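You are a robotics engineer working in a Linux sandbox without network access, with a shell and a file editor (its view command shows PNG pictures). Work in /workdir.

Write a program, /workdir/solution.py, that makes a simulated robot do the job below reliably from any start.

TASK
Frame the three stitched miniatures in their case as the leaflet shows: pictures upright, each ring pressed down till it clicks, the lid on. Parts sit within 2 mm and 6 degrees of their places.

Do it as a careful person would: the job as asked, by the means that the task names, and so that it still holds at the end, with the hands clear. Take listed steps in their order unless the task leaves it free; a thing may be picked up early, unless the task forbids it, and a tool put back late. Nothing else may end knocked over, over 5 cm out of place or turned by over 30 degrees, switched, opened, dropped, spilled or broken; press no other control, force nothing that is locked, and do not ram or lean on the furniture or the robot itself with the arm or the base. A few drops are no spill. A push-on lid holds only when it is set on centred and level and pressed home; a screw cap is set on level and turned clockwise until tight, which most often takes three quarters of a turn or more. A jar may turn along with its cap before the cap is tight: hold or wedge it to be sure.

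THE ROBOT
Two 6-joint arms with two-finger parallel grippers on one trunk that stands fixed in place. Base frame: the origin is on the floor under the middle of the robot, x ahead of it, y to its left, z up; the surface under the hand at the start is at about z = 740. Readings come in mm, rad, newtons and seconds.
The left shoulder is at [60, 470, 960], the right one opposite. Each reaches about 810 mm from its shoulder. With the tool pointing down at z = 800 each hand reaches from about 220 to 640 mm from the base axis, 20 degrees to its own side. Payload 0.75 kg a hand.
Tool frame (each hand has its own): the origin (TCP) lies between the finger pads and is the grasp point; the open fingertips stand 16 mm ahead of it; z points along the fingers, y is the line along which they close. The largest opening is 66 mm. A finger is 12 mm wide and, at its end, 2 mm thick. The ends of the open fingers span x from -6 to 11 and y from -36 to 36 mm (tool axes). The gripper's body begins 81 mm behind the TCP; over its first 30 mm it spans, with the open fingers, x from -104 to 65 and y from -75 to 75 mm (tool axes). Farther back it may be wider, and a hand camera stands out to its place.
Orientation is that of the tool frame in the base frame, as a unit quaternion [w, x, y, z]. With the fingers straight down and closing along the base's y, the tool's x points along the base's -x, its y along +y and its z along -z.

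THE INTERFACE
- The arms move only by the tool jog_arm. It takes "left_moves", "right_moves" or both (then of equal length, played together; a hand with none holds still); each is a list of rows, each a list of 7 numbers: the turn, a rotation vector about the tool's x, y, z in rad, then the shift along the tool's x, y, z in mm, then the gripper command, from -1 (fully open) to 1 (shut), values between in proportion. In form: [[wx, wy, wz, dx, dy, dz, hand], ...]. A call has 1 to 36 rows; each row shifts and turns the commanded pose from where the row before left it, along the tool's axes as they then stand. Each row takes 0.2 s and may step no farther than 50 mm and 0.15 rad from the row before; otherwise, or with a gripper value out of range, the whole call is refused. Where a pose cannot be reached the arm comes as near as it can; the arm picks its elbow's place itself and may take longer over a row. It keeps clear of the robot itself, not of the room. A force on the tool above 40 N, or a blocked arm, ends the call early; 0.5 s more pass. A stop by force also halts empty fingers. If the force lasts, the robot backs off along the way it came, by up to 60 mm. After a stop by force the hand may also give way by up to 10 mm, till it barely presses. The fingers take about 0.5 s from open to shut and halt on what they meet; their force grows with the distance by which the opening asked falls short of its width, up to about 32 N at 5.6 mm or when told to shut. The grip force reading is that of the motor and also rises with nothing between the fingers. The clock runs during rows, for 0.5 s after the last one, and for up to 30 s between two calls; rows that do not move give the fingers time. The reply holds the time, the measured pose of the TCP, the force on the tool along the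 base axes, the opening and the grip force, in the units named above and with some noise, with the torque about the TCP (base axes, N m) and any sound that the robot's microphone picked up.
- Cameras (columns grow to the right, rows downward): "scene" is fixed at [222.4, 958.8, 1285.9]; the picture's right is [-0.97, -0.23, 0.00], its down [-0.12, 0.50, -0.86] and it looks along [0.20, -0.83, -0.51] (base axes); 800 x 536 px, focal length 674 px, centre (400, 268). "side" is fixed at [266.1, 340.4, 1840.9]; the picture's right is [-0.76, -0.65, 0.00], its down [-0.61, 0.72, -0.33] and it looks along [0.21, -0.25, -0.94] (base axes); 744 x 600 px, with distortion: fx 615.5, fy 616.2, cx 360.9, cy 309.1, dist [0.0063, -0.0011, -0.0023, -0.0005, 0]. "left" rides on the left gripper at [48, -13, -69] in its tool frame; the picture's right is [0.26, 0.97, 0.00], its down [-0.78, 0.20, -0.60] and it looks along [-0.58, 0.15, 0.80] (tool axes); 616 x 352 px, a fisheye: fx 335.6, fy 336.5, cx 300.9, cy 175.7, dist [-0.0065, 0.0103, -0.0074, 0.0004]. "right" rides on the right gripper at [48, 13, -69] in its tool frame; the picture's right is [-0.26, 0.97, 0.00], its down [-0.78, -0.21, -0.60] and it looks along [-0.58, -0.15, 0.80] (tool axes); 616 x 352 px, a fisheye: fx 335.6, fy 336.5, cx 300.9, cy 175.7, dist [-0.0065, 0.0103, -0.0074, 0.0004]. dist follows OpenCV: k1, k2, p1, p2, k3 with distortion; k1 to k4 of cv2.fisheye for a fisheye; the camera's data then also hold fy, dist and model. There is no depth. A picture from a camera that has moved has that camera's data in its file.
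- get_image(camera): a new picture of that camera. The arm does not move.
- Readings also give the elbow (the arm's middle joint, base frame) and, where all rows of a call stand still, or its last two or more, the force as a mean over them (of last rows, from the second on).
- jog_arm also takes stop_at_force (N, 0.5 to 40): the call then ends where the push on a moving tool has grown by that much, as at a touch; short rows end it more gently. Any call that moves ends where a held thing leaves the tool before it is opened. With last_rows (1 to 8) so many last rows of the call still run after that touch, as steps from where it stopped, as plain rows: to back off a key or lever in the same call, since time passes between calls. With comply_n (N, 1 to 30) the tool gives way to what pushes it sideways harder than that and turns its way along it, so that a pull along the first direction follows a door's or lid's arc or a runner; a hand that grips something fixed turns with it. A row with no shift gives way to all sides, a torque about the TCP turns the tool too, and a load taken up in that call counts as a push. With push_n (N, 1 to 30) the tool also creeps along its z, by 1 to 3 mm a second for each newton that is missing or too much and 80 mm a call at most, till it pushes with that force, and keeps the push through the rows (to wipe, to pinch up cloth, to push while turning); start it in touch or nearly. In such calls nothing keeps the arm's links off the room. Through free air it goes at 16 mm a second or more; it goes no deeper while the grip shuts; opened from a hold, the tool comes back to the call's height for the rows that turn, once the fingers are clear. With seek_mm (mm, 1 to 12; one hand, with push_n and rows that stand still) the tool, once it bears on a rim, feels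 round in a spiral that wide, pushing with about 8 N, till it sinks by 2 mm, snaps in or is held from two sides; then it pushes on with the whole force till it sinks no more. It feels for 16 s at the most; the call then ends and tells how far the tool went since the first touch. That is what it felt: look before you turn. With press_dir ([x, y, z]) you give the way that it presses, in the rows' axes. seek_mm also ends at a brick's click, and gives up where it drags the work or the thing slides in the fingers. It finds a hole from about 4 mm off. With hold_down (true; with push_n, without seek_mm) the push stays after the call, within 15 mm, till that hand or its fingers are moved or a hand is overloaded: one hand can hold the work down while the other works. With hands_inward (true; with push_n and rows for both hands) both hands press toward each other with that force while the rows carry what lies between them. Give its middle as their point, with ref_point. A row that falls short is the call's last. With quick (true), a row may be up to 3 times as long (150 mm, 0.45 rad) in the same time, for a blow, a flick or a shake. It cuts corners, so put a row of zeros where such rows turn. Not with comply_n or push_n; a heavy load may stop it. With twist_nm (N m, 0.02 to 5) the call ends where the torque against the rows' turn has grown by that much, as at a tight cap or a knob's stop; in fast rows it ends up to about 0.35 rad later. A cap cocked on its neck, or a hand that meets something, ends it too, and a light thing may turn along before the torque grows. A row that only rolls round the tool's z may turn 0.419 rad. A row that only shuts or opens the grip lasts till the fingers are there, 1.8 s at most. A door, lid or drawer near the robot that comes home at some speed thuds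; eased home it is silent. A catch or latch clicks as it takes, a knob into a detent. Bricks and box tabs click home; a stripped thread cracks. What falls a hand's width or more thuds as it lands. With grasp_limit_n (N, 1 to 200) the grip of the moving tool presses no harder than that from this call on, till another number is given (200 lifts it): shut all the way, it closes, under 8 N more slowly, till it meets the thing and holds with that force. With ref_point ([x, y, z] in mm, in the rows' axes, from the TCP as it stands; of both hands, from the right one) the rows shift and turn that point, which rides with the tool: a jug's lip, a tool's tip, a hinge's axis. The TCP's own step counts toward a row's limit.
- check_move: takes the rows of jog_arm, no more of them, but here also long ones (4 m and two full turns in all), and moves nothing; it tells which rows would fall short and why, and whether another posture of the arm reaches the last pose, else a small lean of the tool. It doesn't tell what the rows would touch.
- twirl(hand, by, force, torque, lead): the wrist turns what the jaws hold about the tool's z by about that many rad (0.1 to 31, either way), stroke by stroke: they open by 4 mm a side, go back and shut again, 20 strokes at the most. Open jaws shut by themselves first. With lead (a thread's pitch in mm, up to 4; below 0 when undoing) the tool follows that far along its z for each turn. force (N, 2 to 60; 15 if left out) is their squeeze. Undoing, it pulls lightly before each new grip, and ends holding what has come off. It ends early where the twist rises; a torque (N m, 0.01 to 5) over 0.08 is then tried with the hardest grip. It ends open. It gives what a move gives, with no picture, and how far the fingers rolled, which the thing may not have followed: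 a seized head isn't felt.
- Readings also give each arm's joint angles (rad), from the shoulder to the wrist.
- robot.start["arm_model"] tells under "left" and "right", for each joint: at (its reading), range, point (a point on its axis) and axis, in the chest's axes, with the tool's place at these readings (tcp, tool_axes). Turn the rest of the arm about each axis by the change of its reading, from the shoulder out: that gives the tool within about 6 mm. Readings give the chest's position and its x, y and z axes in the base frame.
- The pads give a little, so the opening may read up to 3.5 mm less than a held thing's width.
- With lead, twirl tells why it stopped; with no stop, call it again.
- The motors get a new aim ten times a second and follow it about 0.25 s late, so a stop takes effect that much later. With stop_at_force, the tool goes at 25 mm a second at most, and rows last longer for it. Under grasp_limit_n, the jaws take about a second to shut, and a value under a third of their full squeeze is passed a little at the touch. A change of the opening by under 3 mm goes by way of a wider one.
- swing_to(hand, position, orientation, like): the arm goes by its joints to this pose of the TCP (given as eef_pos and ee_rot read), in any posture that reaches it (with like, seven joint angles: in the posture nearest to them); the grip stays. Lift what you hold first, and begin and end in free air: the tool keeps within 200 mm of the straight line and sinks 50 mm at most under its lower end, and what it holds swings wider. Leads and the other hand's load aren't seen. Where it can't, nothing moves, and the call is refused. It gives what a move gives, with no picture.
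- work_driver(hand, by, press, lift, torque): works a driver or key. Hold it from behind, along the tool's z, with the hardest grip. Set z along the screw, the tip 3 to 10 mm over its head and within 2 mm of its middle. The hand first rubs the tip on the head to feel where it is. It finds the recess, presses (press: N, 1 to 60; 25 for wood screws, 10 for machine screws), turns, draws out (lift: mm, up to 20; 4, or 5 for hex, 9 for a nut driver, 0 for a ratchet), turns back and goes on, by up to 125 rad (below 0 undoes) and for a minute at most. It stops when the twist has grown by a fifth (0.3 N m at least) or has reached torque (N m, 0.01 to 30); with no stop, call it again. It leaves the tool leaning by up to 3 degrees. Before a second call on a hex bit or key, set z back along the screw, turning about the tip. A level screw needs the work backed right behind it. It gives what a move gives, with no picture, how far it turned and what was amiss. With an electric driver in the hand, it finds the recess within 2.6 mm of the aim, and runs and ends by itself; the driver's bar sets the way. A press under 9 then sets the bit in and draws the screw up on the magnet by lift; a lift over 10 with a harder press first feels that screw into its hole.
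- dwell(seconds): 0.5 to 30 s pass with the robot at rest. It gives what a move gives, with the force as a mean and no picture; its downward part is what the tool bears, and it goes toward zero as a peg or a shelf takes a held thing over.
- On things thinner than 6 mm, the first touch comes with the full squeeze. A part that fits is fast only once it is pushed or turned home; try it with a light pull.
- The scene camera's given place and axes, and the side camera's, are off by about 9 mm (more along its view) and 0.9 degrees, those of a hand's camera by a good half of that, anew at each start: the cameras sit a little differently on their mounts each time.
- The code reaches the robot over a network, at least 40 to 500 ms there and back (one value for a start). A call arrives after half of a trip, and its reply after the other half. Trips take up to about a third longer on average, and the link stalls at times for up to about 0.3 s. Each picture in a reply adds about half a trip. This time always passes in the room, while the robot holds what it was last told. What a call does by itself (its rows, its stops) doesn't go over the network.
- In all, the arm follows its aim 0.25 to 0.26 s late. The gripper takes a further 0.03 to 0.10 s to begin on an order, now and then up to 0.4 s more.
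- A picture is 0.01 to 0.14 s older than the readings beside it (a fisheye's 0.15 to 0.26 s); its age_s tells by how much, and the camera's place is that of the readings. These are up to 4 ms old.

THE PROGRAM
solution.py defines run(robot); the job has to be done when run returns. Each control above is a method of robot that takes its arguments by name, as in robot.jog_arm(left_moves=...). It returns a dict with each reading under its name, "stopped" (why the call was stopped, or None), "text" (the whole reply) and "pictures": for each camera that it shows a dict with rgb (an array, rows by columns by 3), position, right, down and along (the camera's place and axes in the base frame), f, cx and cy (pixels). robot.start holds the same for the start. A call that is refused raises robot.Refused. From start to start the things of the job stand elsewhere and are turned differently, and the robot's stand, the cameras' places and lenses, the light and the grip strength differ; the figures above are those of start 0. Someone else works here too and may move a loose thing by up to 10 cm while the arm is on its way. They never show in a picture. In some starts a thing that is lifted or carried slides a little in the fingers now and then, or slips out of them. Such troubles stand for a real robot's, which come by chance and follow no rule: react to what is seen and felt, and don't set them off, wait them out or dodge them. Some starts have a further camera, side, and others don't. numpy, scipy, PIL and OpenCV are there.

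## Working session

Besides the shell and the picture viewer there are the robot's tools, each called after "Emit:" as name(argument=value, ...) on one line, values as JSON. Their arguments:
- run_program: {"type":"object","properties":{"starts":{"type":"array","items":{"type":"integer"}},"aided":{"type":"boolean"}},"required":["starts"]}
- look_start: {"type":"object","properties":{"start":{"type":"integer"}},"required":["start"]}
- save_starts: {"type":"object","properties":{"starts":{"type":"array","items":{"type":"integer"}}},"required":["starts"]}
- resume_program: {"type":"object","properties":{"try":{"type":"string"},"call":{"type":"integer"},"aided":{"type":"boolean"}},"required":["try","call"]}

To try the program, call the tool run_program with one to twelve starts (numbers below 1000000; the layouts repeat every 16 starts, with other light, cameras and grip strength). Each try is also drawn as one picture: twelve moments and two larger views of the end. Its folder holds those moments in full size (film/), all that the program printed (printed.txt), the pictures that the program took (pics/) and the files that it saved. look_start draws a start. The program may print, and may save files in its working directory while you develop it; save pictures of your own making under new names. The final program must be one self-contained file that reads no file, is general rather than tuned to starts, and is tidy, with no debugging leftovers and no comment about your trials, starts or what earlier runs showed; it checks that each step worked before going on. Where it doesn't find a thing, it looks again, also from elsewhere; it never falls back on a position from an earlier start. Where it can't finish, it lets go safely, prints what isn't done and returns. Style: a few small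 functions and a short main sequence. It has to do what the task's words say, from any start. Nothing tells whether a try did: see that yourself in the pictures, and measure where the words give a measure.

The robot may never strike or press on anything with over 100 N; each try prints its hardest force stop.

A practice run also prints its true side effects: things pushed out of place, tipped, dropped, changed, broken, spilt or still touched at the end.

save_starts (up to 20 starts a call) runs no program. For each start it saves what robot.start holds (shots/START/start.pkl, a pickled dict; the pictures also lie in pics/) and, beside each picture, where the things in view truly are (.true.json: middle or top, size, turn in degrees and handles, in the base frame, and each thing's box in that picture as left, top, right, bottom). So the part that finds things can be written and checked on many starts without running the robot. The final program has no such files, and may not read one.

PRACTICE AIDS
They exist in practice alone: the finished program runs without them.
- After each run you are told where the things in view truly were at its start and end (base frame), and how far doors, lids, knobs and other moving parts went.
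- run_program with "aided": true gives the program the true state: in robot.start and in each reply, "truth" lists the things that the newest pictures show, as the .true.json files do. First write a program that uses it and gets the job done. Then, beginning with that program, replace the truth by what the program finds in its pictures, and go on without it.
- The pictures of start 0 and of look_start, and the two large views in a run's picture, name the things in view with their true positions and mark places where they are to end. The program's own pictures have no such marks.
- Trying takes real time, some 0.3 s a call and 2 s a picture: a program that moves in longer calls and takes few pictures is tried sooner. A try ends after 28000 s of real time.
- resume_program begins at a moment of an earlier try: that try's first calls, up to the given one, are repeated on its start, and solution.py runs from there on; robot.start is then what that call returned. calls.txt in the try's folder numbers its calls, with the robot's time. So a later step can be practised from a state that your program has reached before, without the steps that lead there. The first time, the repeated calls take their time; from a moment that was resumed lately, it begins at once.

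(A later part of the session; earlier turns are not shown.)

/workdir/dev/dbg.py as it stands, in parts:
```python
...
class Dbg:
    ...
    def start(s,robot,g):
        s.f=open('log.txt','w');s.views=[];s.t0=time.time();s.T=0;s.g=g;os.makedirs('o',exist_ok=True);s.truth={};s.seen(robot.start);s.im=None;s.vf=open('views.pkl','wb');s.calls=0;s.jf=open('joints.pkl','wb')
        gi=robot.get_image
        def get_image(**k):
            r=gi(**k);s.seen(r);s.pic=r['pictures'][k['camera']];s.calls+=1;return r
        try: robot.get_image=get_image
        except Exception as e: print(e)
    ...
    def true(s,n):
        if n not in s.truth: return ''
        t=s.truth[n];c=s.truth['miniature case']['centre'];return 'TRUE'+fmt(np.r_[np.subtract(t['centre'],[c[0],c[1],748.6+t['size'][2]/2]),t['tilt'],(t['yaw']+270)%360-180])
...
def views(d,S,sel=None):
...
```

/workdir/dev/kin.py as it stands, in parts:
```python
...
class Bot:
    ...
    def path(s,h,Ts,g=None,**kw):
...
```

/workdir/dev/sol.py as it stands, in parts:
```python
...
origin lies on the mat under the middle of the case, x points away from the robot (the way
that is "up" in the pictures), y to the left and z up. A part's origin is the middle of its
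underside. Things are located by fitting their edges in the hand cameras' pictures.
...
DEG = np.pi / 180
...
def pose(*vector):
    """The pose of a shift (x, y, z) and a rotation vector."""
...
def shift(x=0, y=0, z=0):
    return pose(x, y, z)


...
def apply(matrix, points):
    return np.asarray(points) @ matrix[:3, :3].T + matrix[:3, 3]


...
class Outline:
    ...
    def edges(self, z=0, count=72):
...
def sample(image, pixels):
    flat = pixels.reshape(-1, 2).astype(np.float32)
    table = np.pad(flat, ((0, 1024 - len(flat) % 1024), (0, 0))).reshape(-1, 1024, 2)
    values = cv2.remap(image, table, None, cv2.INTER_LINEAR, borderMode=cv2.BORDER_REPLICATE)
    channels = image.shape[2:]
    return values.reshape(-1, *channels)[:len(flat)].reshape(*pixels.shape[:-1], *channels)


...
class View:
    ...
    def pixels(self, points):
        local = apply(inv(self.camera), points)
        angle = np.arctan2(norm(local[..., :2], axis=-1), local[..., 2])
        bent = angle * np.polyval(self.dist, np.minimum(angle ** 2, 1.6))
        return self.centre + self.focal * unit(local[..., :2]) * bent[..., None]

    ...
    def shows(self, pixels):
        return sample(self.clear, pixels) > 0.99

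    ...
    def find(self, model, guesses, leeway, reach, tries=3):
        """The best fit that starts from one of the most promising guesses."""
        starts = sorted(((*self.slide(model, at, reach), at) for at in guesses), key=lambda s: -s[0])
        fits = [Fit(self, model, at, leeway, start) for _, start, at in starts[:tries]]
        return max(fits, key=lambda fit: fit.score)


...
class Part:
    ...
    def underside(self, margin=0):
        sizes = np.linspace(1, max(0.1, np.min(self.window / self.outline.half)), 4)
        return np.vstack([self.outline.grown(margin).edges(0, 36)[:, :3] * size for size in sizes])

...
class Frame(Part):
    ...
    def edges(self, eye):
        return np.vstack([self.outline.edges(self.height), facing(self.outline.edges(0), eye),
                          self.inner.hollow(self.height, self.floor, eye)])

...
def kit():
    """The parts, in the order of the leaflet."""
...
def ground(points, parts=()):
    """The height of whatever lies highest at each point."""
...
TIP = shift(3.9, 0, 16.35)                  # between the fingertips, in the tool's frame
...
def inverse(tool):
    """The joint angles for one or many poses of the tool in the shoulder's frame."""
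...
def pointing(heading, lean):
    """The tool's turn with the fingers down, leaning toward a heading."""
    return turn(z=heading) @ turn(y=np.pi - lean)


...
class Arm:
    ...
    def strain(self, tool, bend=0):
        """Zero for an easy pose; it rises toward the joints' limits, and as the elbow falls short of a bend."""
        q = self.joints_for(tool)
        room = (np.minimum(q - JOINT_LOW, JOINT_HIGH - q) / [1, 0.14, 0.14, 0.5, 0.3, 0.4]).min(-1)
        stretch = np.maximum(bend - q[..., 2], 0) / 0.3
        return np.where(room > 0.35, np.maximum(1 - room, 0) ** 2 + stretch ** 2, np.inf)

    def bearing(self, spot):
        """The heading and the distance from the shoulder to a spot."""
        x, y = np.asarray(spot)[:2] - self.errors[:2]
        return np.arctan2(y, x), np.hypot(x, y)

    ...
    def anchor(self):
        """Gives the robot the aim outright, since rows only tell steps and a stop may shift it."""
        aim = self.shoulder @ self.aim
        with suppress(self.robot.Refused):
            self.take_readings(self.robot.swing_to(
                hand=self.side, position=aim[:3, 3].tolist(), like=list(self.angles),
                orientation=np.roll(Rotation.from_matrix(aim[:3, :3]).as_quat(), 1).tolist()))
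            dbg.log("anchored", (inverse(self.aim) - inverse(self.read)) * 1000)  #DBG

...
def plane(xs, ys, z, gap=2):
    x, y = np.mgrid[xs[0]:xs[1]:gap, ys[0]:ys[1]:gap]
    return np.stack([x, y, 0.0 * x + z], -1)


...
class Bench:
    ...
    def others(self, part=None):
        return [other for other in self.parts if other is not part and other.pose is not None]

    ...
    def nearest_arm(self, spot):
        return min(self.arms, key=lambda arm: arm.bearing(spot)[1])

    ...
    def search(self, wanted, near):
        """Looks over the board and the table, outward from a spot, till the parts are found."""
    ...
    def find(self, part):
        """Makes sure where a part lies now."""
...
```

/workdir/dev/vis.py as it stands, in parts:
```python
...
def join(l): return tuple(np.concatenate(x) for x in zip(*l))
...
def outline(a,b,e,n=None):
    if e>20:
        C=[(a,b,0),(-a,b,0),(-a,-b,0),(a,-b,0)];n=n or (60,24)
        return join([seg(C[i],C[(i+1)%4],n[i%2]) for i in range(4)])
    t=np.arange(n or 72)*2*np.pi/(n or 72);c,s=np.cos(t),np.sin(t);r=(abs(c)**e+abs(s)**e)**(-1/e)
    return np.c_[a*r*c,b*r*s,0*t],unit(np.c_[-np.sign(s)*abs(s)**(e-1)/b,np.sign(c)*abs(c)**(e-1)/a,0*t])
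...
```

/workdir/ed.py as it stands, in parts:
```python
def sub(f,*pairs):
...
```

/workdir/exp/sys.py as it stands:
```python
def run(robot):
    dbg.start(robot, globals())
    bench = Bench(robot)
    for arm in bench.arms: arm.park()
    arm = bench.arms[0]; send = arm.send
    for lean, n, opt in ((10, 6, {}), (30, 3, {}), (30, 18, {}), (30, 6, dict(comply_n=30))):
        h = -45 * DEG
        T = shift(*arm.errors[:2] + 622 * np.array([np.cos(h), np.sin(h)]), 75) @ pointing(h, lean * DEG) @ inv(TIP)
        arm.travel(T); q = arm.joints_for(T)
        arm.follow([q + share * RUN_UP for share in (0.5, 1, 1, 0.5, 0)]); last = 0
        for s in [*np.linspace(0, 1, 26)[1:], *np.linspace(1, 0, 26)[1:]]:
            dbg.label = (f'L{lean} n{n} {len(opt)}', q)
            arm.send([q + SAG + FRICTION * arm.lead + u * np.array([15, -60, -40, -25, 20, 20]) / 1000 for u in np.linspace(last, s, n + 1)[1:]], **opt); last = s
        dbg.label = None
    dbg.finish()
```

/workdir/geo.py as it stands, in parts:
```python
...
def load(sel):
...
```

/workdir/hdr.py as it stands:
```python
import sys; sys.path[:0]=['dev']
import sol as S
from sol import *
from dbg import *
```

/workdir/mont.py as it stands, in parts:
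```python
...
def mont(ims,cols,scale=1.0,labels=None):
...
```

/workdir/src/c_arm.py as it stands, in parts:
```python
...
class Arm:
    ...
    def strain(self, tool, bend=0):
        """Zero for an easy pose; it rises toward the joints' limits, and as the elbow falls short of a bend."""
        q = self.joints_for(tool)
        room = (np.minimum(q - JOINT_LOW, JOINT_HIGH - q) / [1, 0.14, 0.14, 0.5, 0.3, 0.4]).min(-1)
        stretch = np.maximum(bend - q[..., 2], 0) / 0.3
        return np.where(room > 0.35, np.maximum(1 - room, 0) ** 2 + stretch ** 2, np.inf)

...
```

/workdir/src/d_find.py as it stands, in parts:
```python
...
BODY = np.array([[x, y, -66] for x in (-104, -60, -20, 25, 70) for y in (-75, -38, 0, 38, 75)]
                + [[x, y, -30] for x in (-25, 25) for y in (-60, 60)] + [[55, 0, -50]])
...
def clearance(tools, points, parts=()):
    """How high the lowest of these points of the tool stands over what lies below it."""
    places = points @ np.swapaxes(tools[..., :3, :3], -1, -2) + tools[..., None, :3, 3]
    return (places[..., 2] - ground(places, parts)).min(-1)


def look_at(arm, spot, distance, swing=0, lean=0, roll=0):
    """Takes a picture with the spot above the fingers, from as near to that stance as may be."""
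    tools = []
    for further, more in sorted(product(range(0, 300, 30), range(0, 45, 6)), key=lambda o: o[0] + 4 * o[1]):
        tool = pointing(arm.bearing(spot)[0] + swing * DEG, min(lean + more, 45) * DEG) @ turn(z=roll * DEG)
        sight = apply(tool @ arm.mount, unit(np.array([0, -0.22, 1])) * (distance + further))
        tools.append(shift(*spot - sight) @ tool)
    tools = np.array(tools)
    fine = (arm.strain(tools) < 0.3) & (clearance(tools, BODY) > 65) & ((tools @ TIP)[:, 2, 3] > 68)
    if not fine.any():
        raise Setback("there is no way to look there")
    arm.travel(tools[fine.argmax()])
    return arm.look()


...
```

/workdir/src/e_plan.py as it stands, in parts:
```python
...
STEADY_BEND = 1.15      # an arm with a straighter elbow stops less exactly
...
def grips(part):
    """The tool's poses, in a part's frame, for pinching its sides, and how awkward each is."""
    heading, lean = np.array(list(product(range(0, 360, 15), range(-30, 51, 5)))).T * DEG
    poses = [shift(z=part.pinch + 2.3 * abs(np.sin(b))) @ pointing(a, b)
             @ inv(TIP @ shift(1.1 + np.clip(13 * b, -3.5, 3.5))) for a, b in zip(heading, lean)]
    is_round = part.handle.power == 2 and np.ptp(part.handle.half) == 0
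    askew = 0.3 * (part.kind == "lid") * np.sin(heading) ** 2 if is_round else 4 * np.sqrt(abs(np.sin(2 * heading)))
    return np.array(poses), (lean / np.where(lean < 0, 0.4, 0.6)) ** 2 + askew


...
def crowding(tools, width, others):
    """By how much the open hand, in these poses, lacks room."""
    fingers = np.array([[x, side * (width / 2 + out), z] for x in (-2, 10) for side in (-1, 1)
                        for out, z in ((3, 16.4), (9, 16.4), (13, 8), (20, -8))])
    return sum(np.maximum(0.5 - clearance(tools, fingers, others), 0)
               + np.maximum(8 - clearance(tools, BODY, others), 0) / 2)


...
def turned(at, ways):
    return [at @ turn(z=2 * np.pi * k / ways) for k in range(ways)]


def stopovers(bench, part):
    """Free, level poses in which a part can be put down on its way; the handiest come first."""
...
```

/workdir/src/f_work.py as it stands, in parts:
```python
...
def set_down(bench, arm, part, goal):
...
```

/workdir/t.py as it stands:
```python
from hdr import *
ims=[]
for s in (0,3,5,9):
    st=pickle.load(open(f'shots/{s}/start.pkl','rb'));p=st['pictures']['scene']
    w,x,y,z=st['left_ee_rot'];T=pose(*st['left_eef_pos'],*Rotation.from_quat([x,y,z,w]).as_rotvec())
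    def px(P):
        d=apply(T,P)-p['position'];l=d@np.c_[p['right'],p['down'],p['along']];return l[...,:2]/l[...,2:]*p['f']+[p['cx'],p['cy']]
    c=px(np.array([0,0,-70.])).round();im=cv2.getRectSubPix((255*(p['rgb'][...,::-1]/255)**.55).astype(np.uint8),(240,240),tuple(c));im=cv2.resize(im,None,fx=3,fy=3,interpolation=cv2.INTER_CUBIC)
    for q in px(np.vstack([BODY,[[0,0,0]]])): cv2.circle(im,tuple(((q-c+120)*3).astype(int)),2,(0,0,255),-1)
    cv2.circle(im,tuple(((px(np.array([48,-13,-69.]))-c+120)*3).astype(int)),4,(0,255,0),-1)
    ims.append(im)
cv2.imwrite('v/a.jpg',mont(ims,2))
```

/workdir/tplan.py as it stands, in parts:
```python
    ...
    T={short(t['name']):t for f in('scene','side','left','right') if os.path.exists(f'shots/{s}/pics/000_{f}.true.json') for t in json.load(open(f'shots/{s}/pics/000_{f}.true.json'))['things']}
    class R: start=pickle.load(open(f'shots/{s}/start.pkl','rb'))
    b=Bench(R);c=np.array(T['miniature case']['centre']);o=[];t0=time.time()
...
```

View /workdir/v/a.jpg

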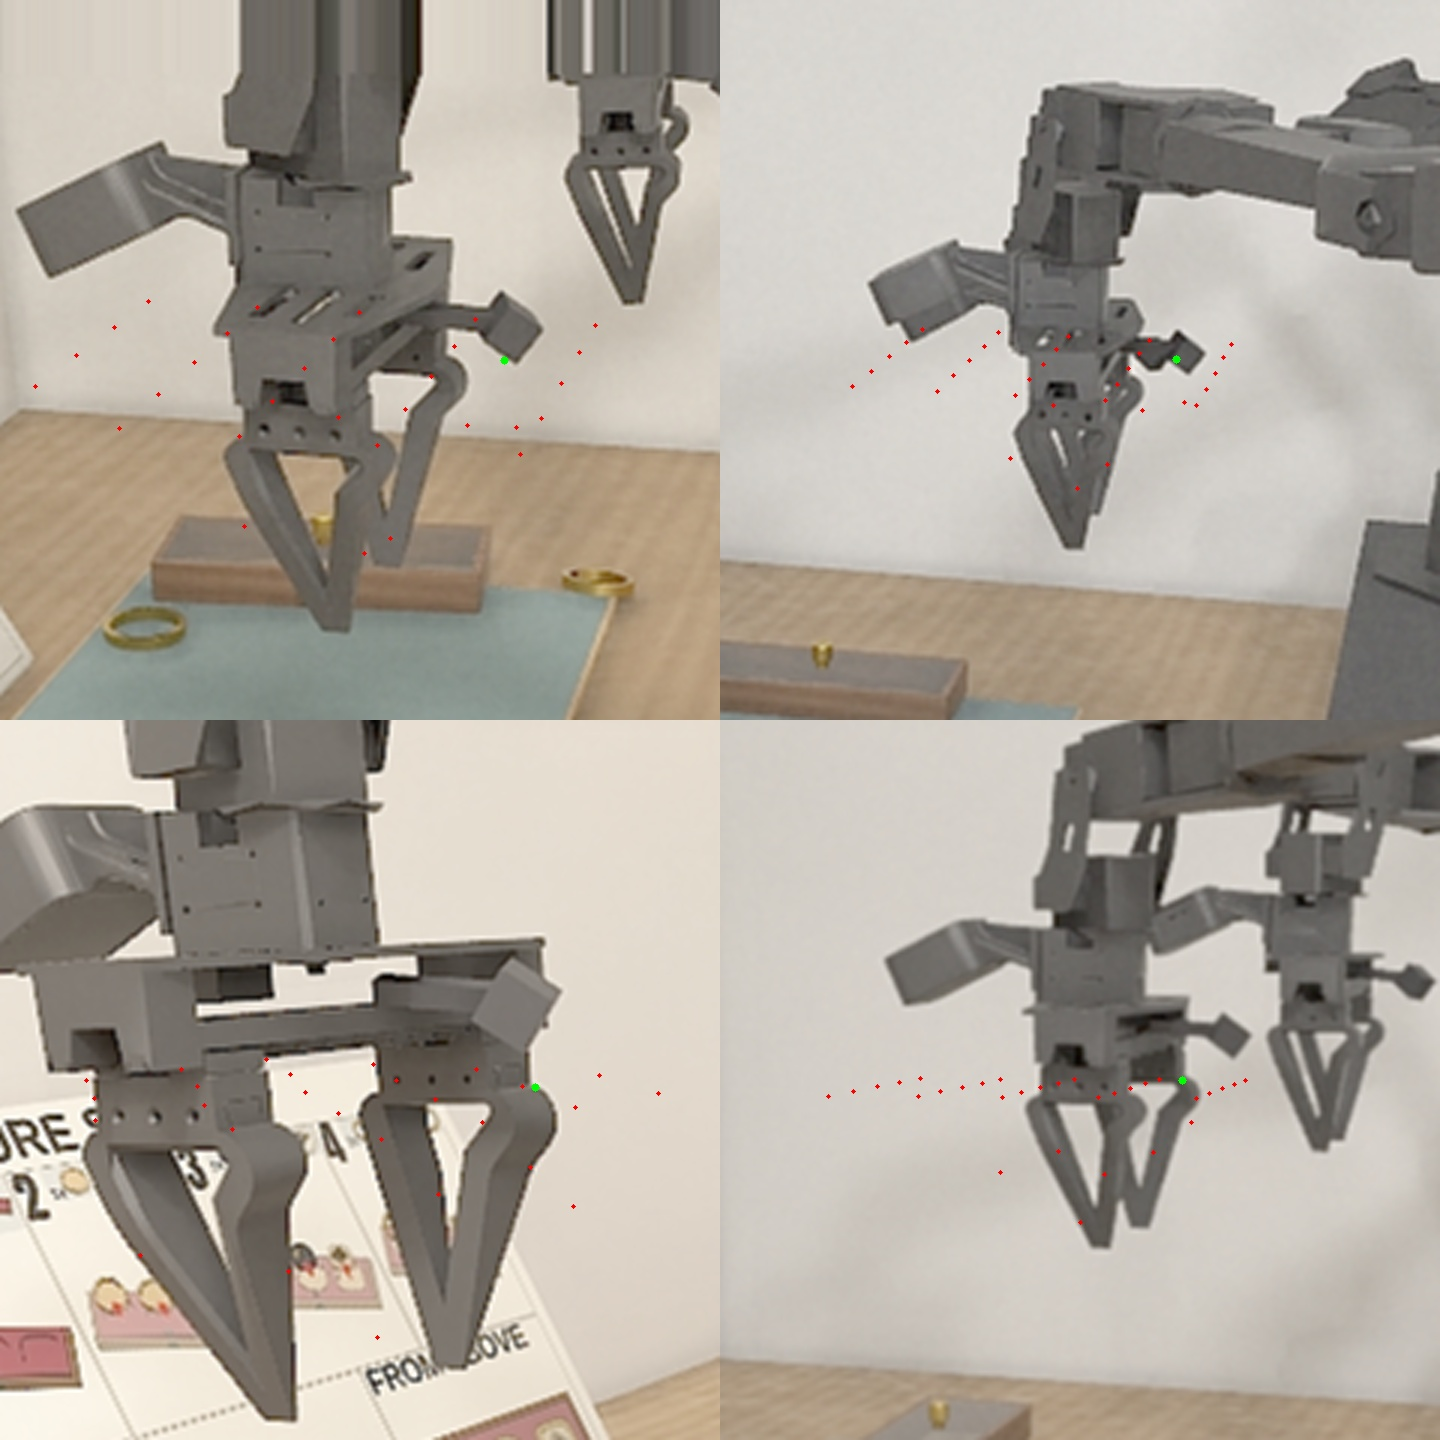

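```bash
cd /workdir; python3 - <<'E'
from ed import sub
sub('d_find.py','BODY = np.array(…[[55, 0, -50]])','''BODY = np.array([[x, y, z] for x, z, wide in (
    (17, -20, 51), (-15, -20, 51), (30, -46, 64), (-28, -55, 64), (25, -79, 75), (-25, -79, 75),
    (42, -63, 25), (58, -72, 25), (68, -86, 25), (-65, -110, 24), (-104, -98, 24), (-118, -125, 24),
) for y in np.linspace(-wide, wide, wide // 7)])    # outmost points of the hand, in the tool's frame''',
'clearance(tools, BODY) > 65','clearance(tools, BODY) > 72')
sub('e_plan.py','np.maximum(8 - clearance(tools, BODY, others), 0) / 2','np.maximum(11 - clearance(tools, BODY, others), 0) / 2')
E
python3 build.py lib; (python3 tplan.py 0 1 2 3 4 5 6 7 > v/p1.txt &  python3 tplan.py 8 9 10 11 12 13 14 15 > v/p2.txt; wait; cat v/p1.txt v/p2.txt | grep -E "^  |XXX")
```

```text
undefined set() unused {'_'}
   5 oval ring [166.0 -156.0 0.0 -0.0 0.0 -15.0] dist [850.0 696.8] q [ 0.51  1.13  0.78  0.01  0.62 -0.01] crowd 0.0 body 11.0 [ 30.  16. -46.] lid [70.0 -255.0 0.0 -0.0 0.0 0.0]
   11 posy [151.0 36.0 0.0 -0.0 0.0 -113.0] dist [880.7 723.7] q [ 0.51  1.16  0.79 -0.22  0.42  0.28] crowd 0.0 body 18.0 [ 68.  25. -86.] lid [11.0 -218.0 5.5 2.8 0.0 70.0]
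   13 posy [127.0 70.0 0.0 -0.0 0.0 96.0] dist [705.6 769.3] q [-0.69  1.09  0.93  0.52  0.4  -0.68] crowd 0.0 body 16.0 [ 58. -25. -72.] lid [91.0 -300.0 0.0 -0.0 0.0 -6.0]
14 ovb:R30(2.3|0.8,1.1) rob:L5(1.8|2.1,1.3)@-185,160>R-5(0.4|1.0,1.1) sqb:L15(1.9|1.1,1.2)@-185,160>R5(0.3|1.0,1.2) pom:R20(1.2|1.2,0.9) mom:XXX sam:L0(1.7|1.6,1.4)@-185,160>R5(0.3|1.0,1.3) ovr:R20(1.1|2.1,1.0) ror:R-5(0.1|2.0,1.1) sqr:R20(0.7|1.0,1.4) lil:R-5(0.2|1.3,1.1) 2s
```

```bash
cd /workdir; cat >> tplan.py <<'E'
if os.environ.get('V'): print(c,[(n,t['centre'],t['yaw']) for n,t in T.items()])
E
V=1 python3 tplan.py 14 | tail -1; python3 - <<'E'
import json,os,numpy as np
for s in range(16):
    T={t['name']:t for f in('scene','side','left','right') if os.path.exists(f'/workdir/shots/{s}/pics/000_{f}.true.json') for t in json.load(open(f'/workdir/shots/{s}/pics/000_{f}.true.json'))['things']}
    print(s,[(n[:9],int(d)) for n,t in T.items() for d in [np.hypot(t['centre'][0]-60,abs(t['centre'][1])-470)] if d>670 and not any(k in n for k in('board','leaf'))])
E
```

```text
[ 500. -120.  758.] [('oval back', [663.0, -187.0, 753.0], -91.0), ('posy', [601.0, -233.0, 755.0], -178.0), ('square back', [633.0, 313.0, 744.0], -83.0), ('sampler', [398.0, 165.0, 755.0], -60.0), ('round back', [368.0, 248.0, 751.0], -61.0), ('moon', [649.0, 47.0, 755.0], -13.0), ('lid', [388.0, -104.0, 773.0], 91.0), ('oval ring', [393.0, -289.0, 753.0], -173.0), ('square ring', [666.0, -320.0, 753.0], 105.0), ('round ring', [419.0, -524.0, 750.0], 32.0), ('miniature case', [500.0, -120.0, 758.0], -90.0), ('teal project board', [540.0, -120.0, 747.0], -90.0)]
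0 [('round fra', 670)]
1 []
2 []
3 [('round fra', 701)]
4 []
5 [('posy mini', 702), ('oval fram', 696)]
6 [('oval fram', 685)]
7 []
8 [('round fra', 692)]
9 [('sampler m', 684)]
10 []
11 [('posy mini', 723), ('moon mini', 679)]
12 [('round fra', 677), ('round fra', 705)]
13 [('posy mini', 705)]
14 [('moon mini', 725)]
15 [('round fra', 704)]
```

```bash
cd /workdir; python3 - <<'E'
from ed import sub
sub('e_plan.py','''    start, home, poses = …    return poses
''','''    start, home, room = part.pose[:3, 3], part.home[:3, 3], np.vstack([part.underside(), part.underside(9)])

    def detour(spot):
        stretch = max(bench.nearest_arm(end).bearing(spot)[1] for end in (start, home))
        return 4 * max(stretch, 560) + norm(start[:2] - spot) + norm(home[:2] - spot)
    for spot in sorted(product((-185, -165, -87, -40, 20, 85), range(-440, 441, 40)), key=detour):
        for at in turned(shift(*spot), 8):
            heights = ground(apply(at, room), bench.others(part))
            if np.ptp(heights) == 0 and heights[0] <= 0:
                yield shift(z=heights[0]) @ at
''','''    for rank, stop in enumerate(stopovers…0.01 * rank
''','''    for rank, stop in enumerate(stopovers(bench, part)):
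        toll = 1.4 + 0.02 * rank
        if toll >= plan.cost:
            break
''')
sub('f_work.py','''                grip = inv(part.pose) @ arm.tool…part, stop)
''','''                grip, stops = inv(part.pose) @ arm.tool, np.array([*stopovers(bench, part), part.home])
                costs = arm.strain(stops @ grip, STEADY_BEND) + 0.02 * np.arange(len(stops))
                costs += np.maximum(11 - clearance(stops @ grip, BODY, bench.others(part)), 0)
                set_down(bench, arm, part, stops[costs.argmin()])
''')
E
python3 build.py; (python3 tplan.py 0 1 2 3 4 5 6 7 > v/p1.txt &  python3 tplan.py 8 9 10 11 12 13 14 15 > v/p2.txt; wait; cat v/p1.txt v/p2.txt | grep -E "^  |XXX|^14|^11")
```

```text
undefined set() unused {'_'}
   5 oval ring [166.0 -156.0 0.0 -0.0 0.0 -15.0] dist [850.0 696.8] q [ 0.51  1.13  0.78  0.01  0.62 -0.01] crowd 0.0 body 11.0 [ 30.  16. -46.] lid [70.0 -255.0 0.0 -0.0 0.0 0.0]
   11 posy [151.0 36.0 0.0 -0.0 0.0 -113.0] dist [880.7 723.7] q [ 0.51  1.16  0.79 -0.22  0.42  0.28] crowd 0.0 body 18.0 [ 68.  25. -86.] lid [11.0 -218.0 5.5 2.8 0.0 70.0]
11 ovb:L25(3.5|0.9,1.6)@-185,200>R20(1.4|1.0,1.0) rob:L0(1.9|1.3,1.2)@-185,200>R10(0.4|1.0,1.1) sqb:L0(1.9|1.3,1.2)@-185,200>R10(0.4|1.0,1.2) pom:R45(9.5|0.8,1.5)@-87,-40>R20(1.1|1.2,1.0) mom:L35(3.0|0.9,1.6)@-185,200>R10(0.4|1.0,1.1) sam:R0(0.0|1.2,1.1) ovr:R20(1.1|1.5,1.0) ror:R10(0.2|2.0,1.1) sqr:R0(0.1|1.3,1.1) lil:R10(0.3|1.4,1.1) 5s
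   13 posy [127.0 70.0 0.0 -0.0 0.0 96.0] dist [705.6 769.3] q [-0.56  1.11  0.9  -0.62  0.47  0.85] crowd 0.0 body 25.0 [ 30. -64. -46.] lid [91.0 -300.0 0.0 -0.0 0.0 -6.0]
14 ovb:R30(2.3|0.8,1.1) rob:L5(2.0|2.1,1.3)@-185,160>R-5(0.4|1.0,1.1) sqb:L15(2.1|1.1,1.2)@-185,160>R5(0.3|1.0,1.2) pom:R20(1.2|1.2,0.9) mom:XXX sam:L0(1.9|1.6,1.4)@-185,160>R5(0.3|1.0,1.3) ovr:R20(1.1|2.1,1.0) ror:R-5(0.1|2.0,1.1) sqr:R20(0.7|1.0,1.4) lil:R-5(0.2|1.3,1.1) 6s
```

```bash
cd /workdir; sed 's/except Setback: w+=.XXX.;break/except Setback:\n                a=b.arms[0];H,aw=grips(p);t=p.pose@H;st=a.strain(t,1.05);k=np.argsort(st+aw)[:8]\n                for i in k: print(a.joints_for(t[i]),st[i].round(1),aw[i].round(1),crowding(t[i][None],44,b.others(p)),clearance(t[i],BODY,b.others(p)))\n                print([(fmt(x[:2,3]),round(best_plan(b,p,p.pose,[x]).cost)) for x in stopovers(b,p) if best_plan(b,p,p.pose,[x]).cost<20][:30]);break/' tplan.py > t.py; python3 t.py 14 | cut -c1-900
```

```text
[-0.48  1.4   0.2  -0.51  1.42 -1.77] inf 1.7 0.0 29.88002342756435
[-0.5   1.39  0.2  -0.42  1.44 -1.81] inf 1.2 0.0 32.4431087420643
[-0.52  1.38  0.2  -0.34  1.47 -1.85] inf 0.8 0.0 34.80114073034327
[-0.55  1.37  0.2  -0.25  1.49 -1.88] inf 0.4 0.0 36.91116936555481
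[-0.57  1.36  0.2  -0.16  1.52 -1.91] inf 0.2 0.0 38.61818429453798
[-0.59  1.36  0.2  -0.08  1.55 -1.94] inf 0.0 0.0 40.26789568274431
[-0.62  1.36  0.2   0.    1.59 -1.96] inf 0.0 0.0 41.849999999999994
[-0.64  1.36  0.2   0.08  1.62 -1.98] inf 0.0 0.0 40.96514162472557
[]
14 ovb:R30(2.3|0.8,1.1) rob:L5(2.0|2.1,1.3)@-185,160>R-5(0.4|1.0,1.1) sqb:L15(2.1|1.1,1.2)@-185,160>R5(0.3|1.0,1.2) pom:R20(1.2|1.2,0.9) mom: sam:L0(1.9|1.6,1.4)@-185,160>R5(0.3|1.0,1.3) ovr:R20(1.1|2.1,1.0) ror:R-5(0.1|2.0,1.1) sqr:R20(0.7|1.0,1.4) lil:R-5(0.2|1.3,1.1) 5s
```

```bash
cd /workdir; cat > t.py <<'E'
from hdr import *
for d in (725,735,750):
  print(d,[(l,inverse(shift(d,0,-204)@pointing(0,l*DEG)@inv(TIP@shift(4.6)))[[1,2,4]].round(2).tolist()) for l in (40,45,50,55,60)])
st=pickle.load(open('shots/0/start.pkl','rb'));print([j['range'] for j in st['arm_model']['left']['joints']])
E
python3 t.py
```

```text
725 [(40, [1.23, 0.6, 0.61]), (45, [1.16, 0.78, 0.41]), (50, [1.13, 0.91, 0.24]), (55, [1.11, 1.0, 0.07]), (60, [1.11, 1.07, 0.08])]
735 [(40, [1.34, 0.37, 0.73]), (45, [1.22, 0.66, 0.48]), (50, [1.17, 0.81, 0.29]), (55, [1.15, 0.91, 0.12]), (60, [1.14, 0.99, 0.03])]
750 [(40, [1.43, 0.2, 0.82]), (45, [1.39, 0.31, 0.65]), (50, [1.27, 0.61, 0.39]), (55, [1.22, 0.75, 0.2]), (60, [1.21, 0.85, 0.04])]Traceback (most recent call last):
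  File "/workdir/t.py", line 4, in <module>
    st=pickle.load(open('shots/0/start.pkl','rb'));print([j['range'] for j in st['arm_model']['left']['joints']])
                                                                              ~~~~~~~~~~~~~~~~~~~~~~~^^^^^^^^^^
KeyError: 'joints'
```

```bash
cd /workdir; python3 - <<'E'
from ed import sub
sub('c_arm.py','room > 0.35','room > 0.2')
sub('e_plan.py','range(-30, 51, 5)','[*range(-30, 40, 5), *range(40, 53, 3)]')
E
python3 build.py; python3 tplan.py 11 14 | cut -c1-330
```

```text
undefined set() unused {'_'}
   11 posy [151.0 36.0 0.0 -0.0 0.0 -113.0] dist [880.7 723.7] q [ 0.44  1.14  0.87  0.51  0.33 -0.62] crowd 0.0 body 18.0 [ 68.  25. -86.] lid [11.0 -218.0 5.5 2.8 0.0 70.0]
11 ovb:L25(3.5|0.9,1.6)@-185,200>R20(1.4|1.0,1.0) rob:L0(1.9|1.3,1.2)@-185,200>R10(0.4|1.0,1.1) sqb:L0(1.9|1.3,1.2)@-185,200>R10(0.4|1.0,1.2) pom:R49(9.1|0.9,1.7)@-87,-40>R20(1.1|1.2,1.0) mom:L35(3.0|0.9,1.6)@-185,200>R10(0.4|1.0,1.1) sam:R0(0.0|1.2,1.1) ovr:R20(1.1|1.5,1.0) ror:R10(0.2|2.0,1.1) sqr:R0(0.1|1.3,1.1) lil:R10(0.3|1
   14 moon [149.0 167.0 0.0 -0.0 0.0 77.0] dist [725.2 783.7] q [-0.59  1.14  0.87 -0.41  0.31  0.5 ] crowd 0.0 body 25.0 [ 17. -51. -20.] lid [-112.0 16.0 0.0 -0.0 0.0 -179.0]
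14 ovb:R30(2.3|0.8,1.1) rob:L5(2.0|2.1,1.3)@-185,160>R-5(0.4|1.0,1.1) sqb:L15(2.1|1.1,1.2)@-185,160>R5(0.3|1.0,1.2) pom:R20(1.2|1.2,0.9) mom:L49(4.6|0.9,1.7)@-185,160>R-5(0.4|1.1,1.1) sam:L0(1.9|1.6,1.4)@-185,160>R5(0.3|1.0,1.3) ovr:R20(1.1|2.1,1.0) ror:R-5(0.1|2.0,1.1) sqr:R20(0.7|1.0,1.4) lil:R-5(0.2|1.3,1.1) 3s
```

Emit:
run_program(starts=[4,5,7,9,11,14,12,13], aided=true)

```text
start 4: the program ran to its end; ended at 822 s after 503 calls; force stops 0; side effects: none; picture: runs/020_start4/film.png
truly, at the start (base frame, mm): oval frame back middle [381.0, 276.0, 753.0], turned 123.0 degrees; posy miniature middle [617.0, 325.0, 755.0], turned 88.0 degrees; square frame back middle [408.0, 107.0, 753.0], turned 26.0 degrees; sampler miniature middle [613.0, 222.0, 755.0], turned 27.0 degrees; round frame back middle [594.0, 139.0, 753.0], turned 29.0 degrees; moon miniature middle [526.0, 333.0, 755.0], turned -110.0 degrees; case lid middle [597.0, -199.0, 773.0], turned 151.0 degrees; oval frame ring middle [397.0, -235.0, 753.0], turned -109.0 degrees; square frame ring middle [373.0, -112.0, 753.0], turned -153.0 degrees; round frame ring middle [384.0, -315.0, 753.0], turned 2.0 degrees; miniature case middle [500.0, 30.0, 758.0], turned -90.0 degrees; teal project board middle [540.0, 30.0, 747.0], turned -90.0 degrees
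truly, at the end (base frame, mm): oval frame back middle [500.0, 99.0, 768.0], turned -88.0 degrees; posy miniature middle [500.0, 99.0, 775.0], turned -88.0 degrees; square frame back middle [500.0, -37.0, 768.0], turned 90.0 degrees; sampler miniature middle [500.0, -37.0, 775.0], turned 0.0 degrees; round frame back middle [501.0, 31.0, 768.0], turned 28.0 degrees; moon miniature middle [501.0, 31.0, 775.0], turned -89.0 degrees; case lid middle [501.0, 32.0, 785.0], turned 90.0 degrees; oval frame ring middle [500.0, 99.0, 776.0], turned -87.0 degrees; square frame ring middle [500.0, -37.0, 776.0], turned 89.0 degrees; round frame ring middle [501.0, 31.0, 776.0], turned -87.0 degrees
The three miniatures are framed and the lid is on.

start 5: the program ran to its end; ended at 1084 s after 611 calls; force stops 0; side effects: none; picture: runs/020_start5/film.png
truly, at the start (base frame, mm): oval frame back middle [373.0, 312.0, 752.0], turned 174.0 degrees; posy miniature middle [591.0, 10.0, 755.0], turned -144.0 degrees; square frame back middle [631.0, 354.0, 753.0], turned -14.0 degrees; sampler miniature middle [649.0, 280.0, 755.0], turned -104.0 degrees; round frame back middle [473.0, 299.0, 753.0], turned 143.0 degrees; moon miniature middle [538.0, 429.0, 753.0], turned 116.0 degrees; case lid middle [570.0, -225.0, 773.0], turned -90.0 degrees; oval frame ring middle [666.0, -126.0, 753.0], turned -105.0 degrees; square frame ring middle [371.0, -50.0, 752.0], turned 149.0 degrees; round frame ring middle [464.0, -379.0, 749.0], turned 30.0 degrees; miniature case middle [500.0, 30.0, 758.0], turned -90.0 degrees; teal project board middle [540.0, 30.0, 747.0], turned -90.0 degrees
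truly, at the end (base frame, mm): oval frame back middle [501.0, 99.0, 768.0], turned -90.0 degrees; posy miniature middle [501.0, 99.0, 775.0], turned -91.0 degrees; square frame back middle [501.0, -37.0, 768.0], turned -90.0 degrees; sampler miniature middle [501.0, -37.0, 775.0], turned 90.0 degrees; round frame back middle [501.0, 31.0, 768.0], turned -156.0 degrees; moon miniature middle [502.0, 31.0, 775.0], turned -90.0 degrees; case lid middle [502.0, 32.0, 785.0], turned -90.0 degrees; oval frame ring middle [501.0, 99.0, 776.0], turned 87.0 degrees; square frame ring middle [501.0, -37.0, 776.0], turned 90.0 degrees; round frame ring middle [501.0, 31.0, 776.0], turned -179.0 degrees
The three miniatures are framed and the lid is on.

start 7: the program ran to its end; ended at 797 s after 484 calls; force stops 0; side effects: none; picture: runs/020_start7/film.png
truly, at the start (base frame, mm): oval frame back middle [389.0, 382.0, 750.0], turned -58.0 degrees; posy miniature middle [391.0, 158.0, 755.0], turned 97.0 degrees; square frame back middle [363.0, 297.0, 750.0], turned 178.0 degrees; sampler miniature middle [621.0, 120.0, 755.0], turned -30.0 degrees; round frame back middle [635.0, 348.0, 753.0], turned 70.0 degrees; moon miniature middle [570.0, 453.0, 746.0], turned 41.0 degrees; case lid middle [626.0, -117.0, 773.0], turned -77.0 degrees; oval frame ring middle [388.0, -52.0, 753.0], turned -136.0 degrees; square frame ring middle [492.0, -404.0, 753.0], turned -15.0 degrees; round frame ring middle [500.0, -289.0, 753.0], turned 20.0 degrees; miniature case middle [500.0, -20.0, 758.0], turned -90.0 degrees; teal project board middle [540.0, -20.0, 747.0], turned -90.0 degrees
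truly, at the end (base frame, mm): oval frame back middle [500.0, 49.0, 768.0], turned 91.0 degrees; posy miniature middle [500.0, 49.0, 775.0], turned -89.0 degrees; square frame back middle [501.0, -87.0, 768.0], turned 90.0 degrees; sampler miniature middle [502.0, -88.0, 775.0], turned -180.0 degrees; round frame back middle [500.0, -20.0, 768.0], turned 68.0 degrees; moon miniature middle [500.0, -20.0, 775.0], turned -90.0 degrees; case lid middle [501.0, -19.0, 785.0], turned -90.0 degrees; oval frame ring middle [500.0, 49.0, 776.0], turned -91.0 degrees; square frame ring middle [501.0, -87.0, 776.0], turned -90.0 degrees; round frame ring middle [500.0, -20.0, 776.0], turned 111.0 degrees
The three miniatures are framed and the lid is on.

start 9: the program ran to its end; ended at 980 s after 532 calls; force stops 0; side effects: none; picture: runs/020_start9/film.png
truly, at the start (base frame, mm): oval frame back middle [590.0, 342.0, 753.0], turned 101.0 degrees; posy miniature middle [398.0, 197.0, 755.0], turned -116.0 degrees; square frame back middle [361.0, 366.0, 750.0], turned 170.0 degrees; sampler miniature middle [586.0, -32.0, 755.0], turned 142.0 degrees; round frame back middle [400.0, 22.0, 753.0], turned -102.0 degrees; moon miniature middle [568.0, 474.0, 746.0], turned 126.0 degrees; case lid middle [596.0, -308.0, 773.0], turned 89.0 degrees; oval frame ring middle [389.0, -56.0, 753.0], turned 7.0 degrees; square frame ring middle [597.0, 78.0, 753.0], turned 173.0 degrees; round frame ring middle [465.0, -325.0, 753.0], turned 117.0 degrees; miniature case middle [500.0, 30.0, 758.0], turned -90.0 degrees; teal project board middle [540.0, 30.0, 747.0], turned -90.0 degrees
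truly, at the end (base frame, mm): oval frame back middle [502.0, 98.0, 768.0], turned 91.0 degrees; posy miniature middle [502.0, 98.0, 775.0], turned -89.0 degrees; square frame back middle [502.0, -36.0, 768.0], turned -90.0 degrees; sampler miniature middle [501.0, -36.0, 775.0], turned 180.0 degrees; round frame back middle [501.0, 31.0, 768.0], turned -46.0 degrees; moon miniature middle [502.0, 31.0, 775.0], turned -91.0 degrees; case lid middle [502.0, 32.0, 785.0], turned 90.0 degrees; oval frame ring middle [502.0, 98.0, 776.0], turned 91.0 degrees; square frame ring middle [502.0, -36.0, 776.0], turned 90.0 degrees; round frame ring middle [501.0, 31.0, 776.0], turned -155.0 degrees
The three miniatures are framed and the lid is on.

start 11: the program ran to its end; ended at 1196 s after 584 calls; force stops 0; side effects: none; picture: runs/020_start11/film.png
truly, at the start (base frame, mm): oval frame back middle [672.0, 297.0, 744.0], turned -168.0 degrees; posy miniature middle [701.0, -134.0, 755.0], turned 157.0 degrees; square frame back middle [545.0, 231.0, 751.0], turned 141.0 degrees; sampler miniature middle [463.0, -127.0, 755.0], turned -128.0 degrees; round frame back middle [431.0, 102.0, 753.0], turned 61.0 degrees; moon miniature middle [671.0, 173.0, 755.0], turned -18.0 degrees; case lid middle [561.0, -388.0, 773.0], turned -20.0 degrees; oval frame ring middle [598.0, -518.0, 753.0], turned 94.0 degrees; square frame ring middle [411.0, -48.0, 750.0], turned 170.0 degrees; round frame ring middle [401.0, -618.0, 744.0], turned -151.0 degrees; miniature case middle [550.0, -170.0, 758.0], turned -90.0 degrees; teal project board middle [590.0, -170.0, 747.0], turned -90.0 degrees
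truly, at the end (base frame, mm): oval frame back middle [551.0, -102.0, 768.0], turned 89.0 degrees; posy miniature middle [551.0, -101.0, 775.0], turned -91.0 degrees; square frame back middle [550.0, -238.0, 768.0], turned 90.0 degrees; sampler miniature middle [549.0, -239.0, 775.0], turned 180.0 degrees; round frame back middle [550.0, -170.0, 768.0], turned 28.0 degrees; moon miniature middle [550.0, -170.0, 775.0], turned -90.0 degrees; case lid middle [551.0, -169.0, 785.0], turned -90.0 degrees; oval frame ring middle [551.0, -102.0, 776.0], turned 87.0 degrees; square frame ring middle [550.0, -238.0, 776.0], turned 90.0 degrees; round frame ring middle [550.0, -170.0, 776.0], turned -151.0 degrees; miniature case middle [550.0, -170.0, 758.0], turned -90.0 degrees
The three miniatures are framed and the lid is on.

start 14: the program ran to its end; ended at 1620 s after 893 calls; force stops 0; side effects: none; picture: runs/020_start14/film.png
truly, at the start (base frame, mm): oval frame back middle [663.0, -187.0, 753.0], turned -91.0 degrees; posy miniature middle [601.0, -233.0, 755.0], turned -178.0 degrees; square frame back middle [633.0, 313.0, 744.0], turned -83.0 degrees; sampler miniature middle [398.0, 165.0, 755.0], turned -60.0 degrees; round frame back middle [368.0, 248.0, 751.0], turned -61.0 degrees; moon miniature middle [649.0, 47.0, 755.0], turned -13.0 degrees; case lid middle [388.0, -104.0, 773.0], turned 91.0 degrees; oval frame ring middle [393.0, -289.0, 753.0], turned -173.0 degrees; square frame ring middle [666.0, -320.0, 753.0], turned 105.0 degrees; round frame ring middle [419.0, -524.0, 750.0], turned 32.0 degrees; miniature case middle [500.0, -120.0, 758.0], turned -90.0 degrees; teal project board middle [540.0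, -120.0, 747.0], turned -90.0 degrees
truly, at the end (base frame, mm): oval frame back middle [501.0, -50.0, 768.0], turned -89.0 degrees; posy miniature middle [501.0, -50.0, 775.0], turned -91.0 degrees; square frame back middle [501.0, -187.0, 768.0], turned 90.0 degrees; sampler miniature middle [500.0, -188.0, 775.0], turned -90.0 degrees; round frame back middle [502.0, -119.0, 768.0], turned -125.0 degrees; moon miniature middle [501.0, -119.0, 775.0], turned -91.0 degrees; case lid middle [502.0, -118.0, 785.0], turned -90.0 degrees; oval frame ring middle [501.0, -50.0, 776.0], turned 87.0 degrees; square frame ring middle [501.0, -187.0, 776.0], turned 179.0 degrees; round frame ring middle [502.0, -119.0, 776.0], turned 32.0 degrees
The three miniatures are framed and the lid is on.

start 12: the program ran to its end; ended at 1053 s after 582 calls; force stops 0; side effects: none; picture: runs/020_start12/film.png
truly, at the start (base frame, mm): oval frame back middle [459.0, 374.0, 752.0], turned -142.0 degrees; posy miniature middle [462.0, 196.0, 755.0], turned -78.0 degrees; square frame back middle [536.0, 142.0, 753.0], turned -150.0 degrees; sampler miniature middle [371.0, 329.0, 754.0], turned -4.0 degrees; round frame back middle [620.0, 88.0, 753.0], turned -119.0 degrees; moon miniature middle [656.0, 417.0, 746.0], turned 89.0 degrees; case lid middle [597.0, -263.0, 773.0], turned -115.0 degrees; oval frame ring middle [425.0, -349.0, 753.0], turned -177.0 degrees; square frame ring middle [382.0, -83.0, 753.0], turned -47.0 degrees; round frame ring middle [632.0, -57.0, 753.0], turned 103.0 degrees; miniature case middle [500.0, -20.0, 758.0], turned -90.0 degrees; teal project board middle [540.0, -20.0, 747.0], turned -90.0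 degrees
truly, at the end (base frame, mm): oval frame back middle [501.0, 49.0, 768.0], turned 94.0 degrees; posy miniature middle [501.0, 49.0, 775.0], turned -88.0 degrees; square frame back middle [501.0, -88.0, 768.0], turned 90.0 degrees; sampler miniature middle [500.0, -88.0, 775.0], turned -90.0 degrees; round frame back middle [501.0, -19.0, 768.0], turned -151.0 degrees; moon miniature middle [500.0, -19.0, 775.0], turned -91.0 degrees; case lid middle [501.0, -18.0, 785.0], turned -90.0 degrees; oval frame ring middle [501.0, 49.0, 776.0], turned 91.0 degrees; square frame ring middle [501.0, -88.0, 776.0], turned 179.0 degrees; round frame ring middle [501.0, -19.0, 776.0], turned 156.0 degrees
The three miniatures are framed and the lid is on.

start 13: the program ran to its end; ended at 1270 s after 650 calls; force stops 0; side effects: none; picture: runs/020_start13/film.png
truly, at the start (base frame, mm): oval frame back middle [371.0, 263.0, 752.0], turned 99.0 degrees; posy miniature middle [627.0, 50.0, 755.0], turned 6.0 degrees; square frame back middle [563.0, 262.0, 753.0], turned 159.0 degrees; sampler miniature middle [567.0, 341.0, 755.0], turned 133.0 degrees; round frame back middle [642.0, 244.0, 753.0], turned -177.0 degrees; moon miniature middle [384.0, 366.0, 755.0], turned -121.0 degrees; case lid middle [591.0, -320.0, 773.0], turned -96.0 degrees; oval frame ring middle [486.0, -387.0, 753.0], turned 88.0 degrees; square frame ring middle [362.0, -324.0, 750.0], turned -158.0 degrees; round frame ring middle [623.0, -109.0, 753.0], turned -136.0 degrees; miniature case middle [500.0, -20.0, 758.0], turned -90.0 degrees; teal project board middle [540.0, -20.0, 747.0], turned -90.0 degrees
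truly, at the end (base frame, mm): oval frame back middle [501.0, 47.0, 768.0], turned -89.0 degrees; posy miniature middle [502.0, 47.0, 775.0], turned -88.0 degrees; square frame back middle [502.0, -88.0, 768.0], turned 0.0 degrees; sampler miniature middle [502.0, -88.0, 775.0], turned 0.0 degrees; round frame back middle [501.0, -20.0, 768.0], turned 125.0 degrees; moon miniature middle [501.0, -20.0, 775.0], turned -89.0 degrees; case lid middle [502.0, -20.0, 785.0], turned -90.0 degrees; oval frame ring middle [501.0, 47.0, 776.0], turned -89.0 degrees; square frame ring middle [502.0, -88.0, 776.0], turned -90.0 degrees; round frame ring middle [501.0, -20.0, 776.0], turned -106.0 degrees
The three miniatures are framed and the lid is on.
```

```bash
cd /workdir; cp -r src src_v3; cat > st.py <<'E'
import re,sys,glob
for f in sorted(glob.glob(f'runs/{sys.argv[1]}_*/log.txt')):
    out=[];cur=['','']
    for l in open(f):
        m=re.search(r'PLAN (.*) (left|right) \S+ lean (\S+)',l)
        if m: cur=[''.join(w[:2] for w in m[1].split())+m[3].split('.')[0],''];out.append(cur)
        m=re.search(r'  M (\w)',l)
        if m: cur[1]+={'s':'','l':'h','e':'e','p':'P'}[m[1]]
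        if ' at ' in l[:24]: cur[1]+='.'
        if '  press' in l: cur[1]+='p'
        if 'RELEASED' in l: cur[1]+='R'
        m=re.search(r' v(\d+) SETBACK (.*)',l)
        if m: cur[1]+=f'[v{m[1]} {m[2][:28]}]'
    print(f.split('/')[1][4:],' '.join(f'{a}:{b}' for a,b in out)[:900])
E
python3 st.py 020; grep -h NOTE runs/020_*/log.txt | cut -d' ' -f5- | sed -E 's/^.*NOTE//; s/[0-9]+/N/g' | sort | uniq -c | cut -c1-200; ls v | head -40
```

```text
start11 ovba25:. ovba25:.hhePR roba0:. roba10:.heeeePR sqba0:. sqba10:..hhePR po52:. po25:.hePRRR mo35:. mo10:.hheeePR sa0:.hePR ovri20:..hhhepppPR rori10:.hhhepPR sqri0:[v148 it is not where it should be] sqri0:.hhePR li10:.heppppppppPR
start12 ovba20:.hhheeeePR roba35:.hheeeePR sqba10:. sqba10:.heeePR po20:.heePR mo15:. mo20:.hhePR sa20:. sa15:.heePR ovri0:. ovri20:..hepPRRR ovri20:.heePR rori40:.hePR sqri10:.hepPR li25:.hheeppppppPR
start13 ovba25:.[v37 stopped in row 21 (left hand] ovba25:.hhePR roba30:.heeeeeheeePRRR roba25:.hheeeeeheeeePR sqba0:. sqba15:.heePR po46:. po25:.heeePR mo30:.hheePR sa0:. sa15:.heePR ovri0:. ovri25:.hheeepPR rori30:.heepPR sqri15:.hheppPRRR li25:.[v187 stopped in row 11 (right han] li25:.hheepppppPR
start14 ovba35:....hhheeeeehhheeeeePR roba5:. roba10:....hhheeePR sqba15:. sqba10:...hePR po25:.hhePR mo49:. mo10:.hePR sa0:.. sa10:..hhheeeeeheeeeeheeeee[v151 it does not go in] sa0:..hhheeeeehhheeeeehhheeeee[v183 it does not go in] sa0:.hhheePR ovri25:...hhh[v207 it does not get over its hom] ovri25:....hhheepPRRRR ovri25:.heePR rori10:...hhheepPR sqri20:....hhhepPR li10:.hhepppppPR
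start4 ovba10:.hePR roba20:.heePR sqba35:.hhePR po-5:.hePR mo20:.hheePR sa20:. sa25:.hhePR ovri0:. ovri10:.hheepPRRRR ovri10:.heePR rori30:.hepPR sqri25:.hhheepppPR li35:.hheepppppppPR
start5 ovba15:.hheePR roba20:.hheeeeePRRR roba20:.hhePR sqba10:. sqba25:.hePR po40:.hhheePR mo20:.hhePR sa15:. sa25:.hhheePR ovri35:. ovri10:.hhepPRRR ovri10:.hhheePRRRR rori30:.heeppPR sqri25:.hhheepppPR li30:.hheeppppppPR
start7 ovba20:.hePR roba30:.hhheeeeePR sqba10:. sqba10:.heeeeehheeeePR po20:.hhePRRR mo30:.hheePR sa30:. sa10:..hheePR ovri20:.heepPR rori20:.hhepPR sqri10:..heppPR li30:.hhepppppPR
start9 ovba15:.hePR roba20:.hhheeeePR sqba-5:. sqba25:.hePR po15:.heePR mo20:.hheePR sa35:.heeePR ovri20:.hheepPR rori30:.heepppPR sqri35:[v125 it is not where it should be] sqri25:. sqri25:.hepPR li30:.hhepppppppPR
     24  heard: snap
      1  stopped in row N (left hand): the held thing left the tool; the commanded pose is now the measured one
      1  stopped in row N (right hand): the held thing left the tool; the commanded pose is now the measured one
a.jpg
a.png
b.jpg
p1.txt
p2.txt
```

```bash
cd /workdir; cat > t.py <<'E'
from hdr import *
P={p.name:p for p in kit()};acc={}
g=plane((-22,22),(-22,22),13.2,0.07)[::-1,::-1]
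for v in views('runs/014_start2',S,'geo'):
    t=v.x['tags'][-1]
    if t[1]=='lid': continue
    for n in('posy','moon','sampler'):
        p=P[n];T=t[2].get(n,p.home);px=v.pixels(apply(T,p.outline.edges(13)[:,:3]))
        if not v.shows(px).all() or (n=='posy' and t[1]=='ring'): continue
        f=v.find(lambda e:p.motif,[T],(3,3,1,1,1,2),8);acc.setdefault(n,[]).append(sample(v.rgb,v.pixels(apply(f.pose,g))))
ims=[]
for n in acc:
    a=np.mean(acc[n],0);a=a+1.2*(a-cv2.GaussianBlur(a,(0,0),5));ims.append(np.clip(a[...,::-1],0,255).astype(np.uint8));print(n,len(acc[n]))
# leaflet from the best scene/side pictures
for s,c in((5,'scene'),(0,'side'),(2,'scene')):
    p=pickle.load(open(f'shots/{s}/start.pkl','rb'))['pictures'][c];import json
    T=[t for t in json.load(open(f'shots/{s}/pics/000_{c}.true.json'))['things'] if 'miniature case' in t['name']][0]['centre']
    l=(np.add(T,[327,0,115])-p['position'])@np.c_[p['right'],p['down'],p['along']];q=l[:2]/l[2]*p['f']+[p['cx'],p['cy']]
    ims.append(cv2.resize(cv2.getRectSubPix(p['rgb'][...,::-1].copy(),(314,314),tuple(q)),None,fx=2,fy=2,interpolation=cv2.INTER_CUBIC))
cv2.imwrite('v/a.jpg',mont(ims,3))
E
python3 t.py
```

```text
sampler 14
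posy 7
moon 14
```

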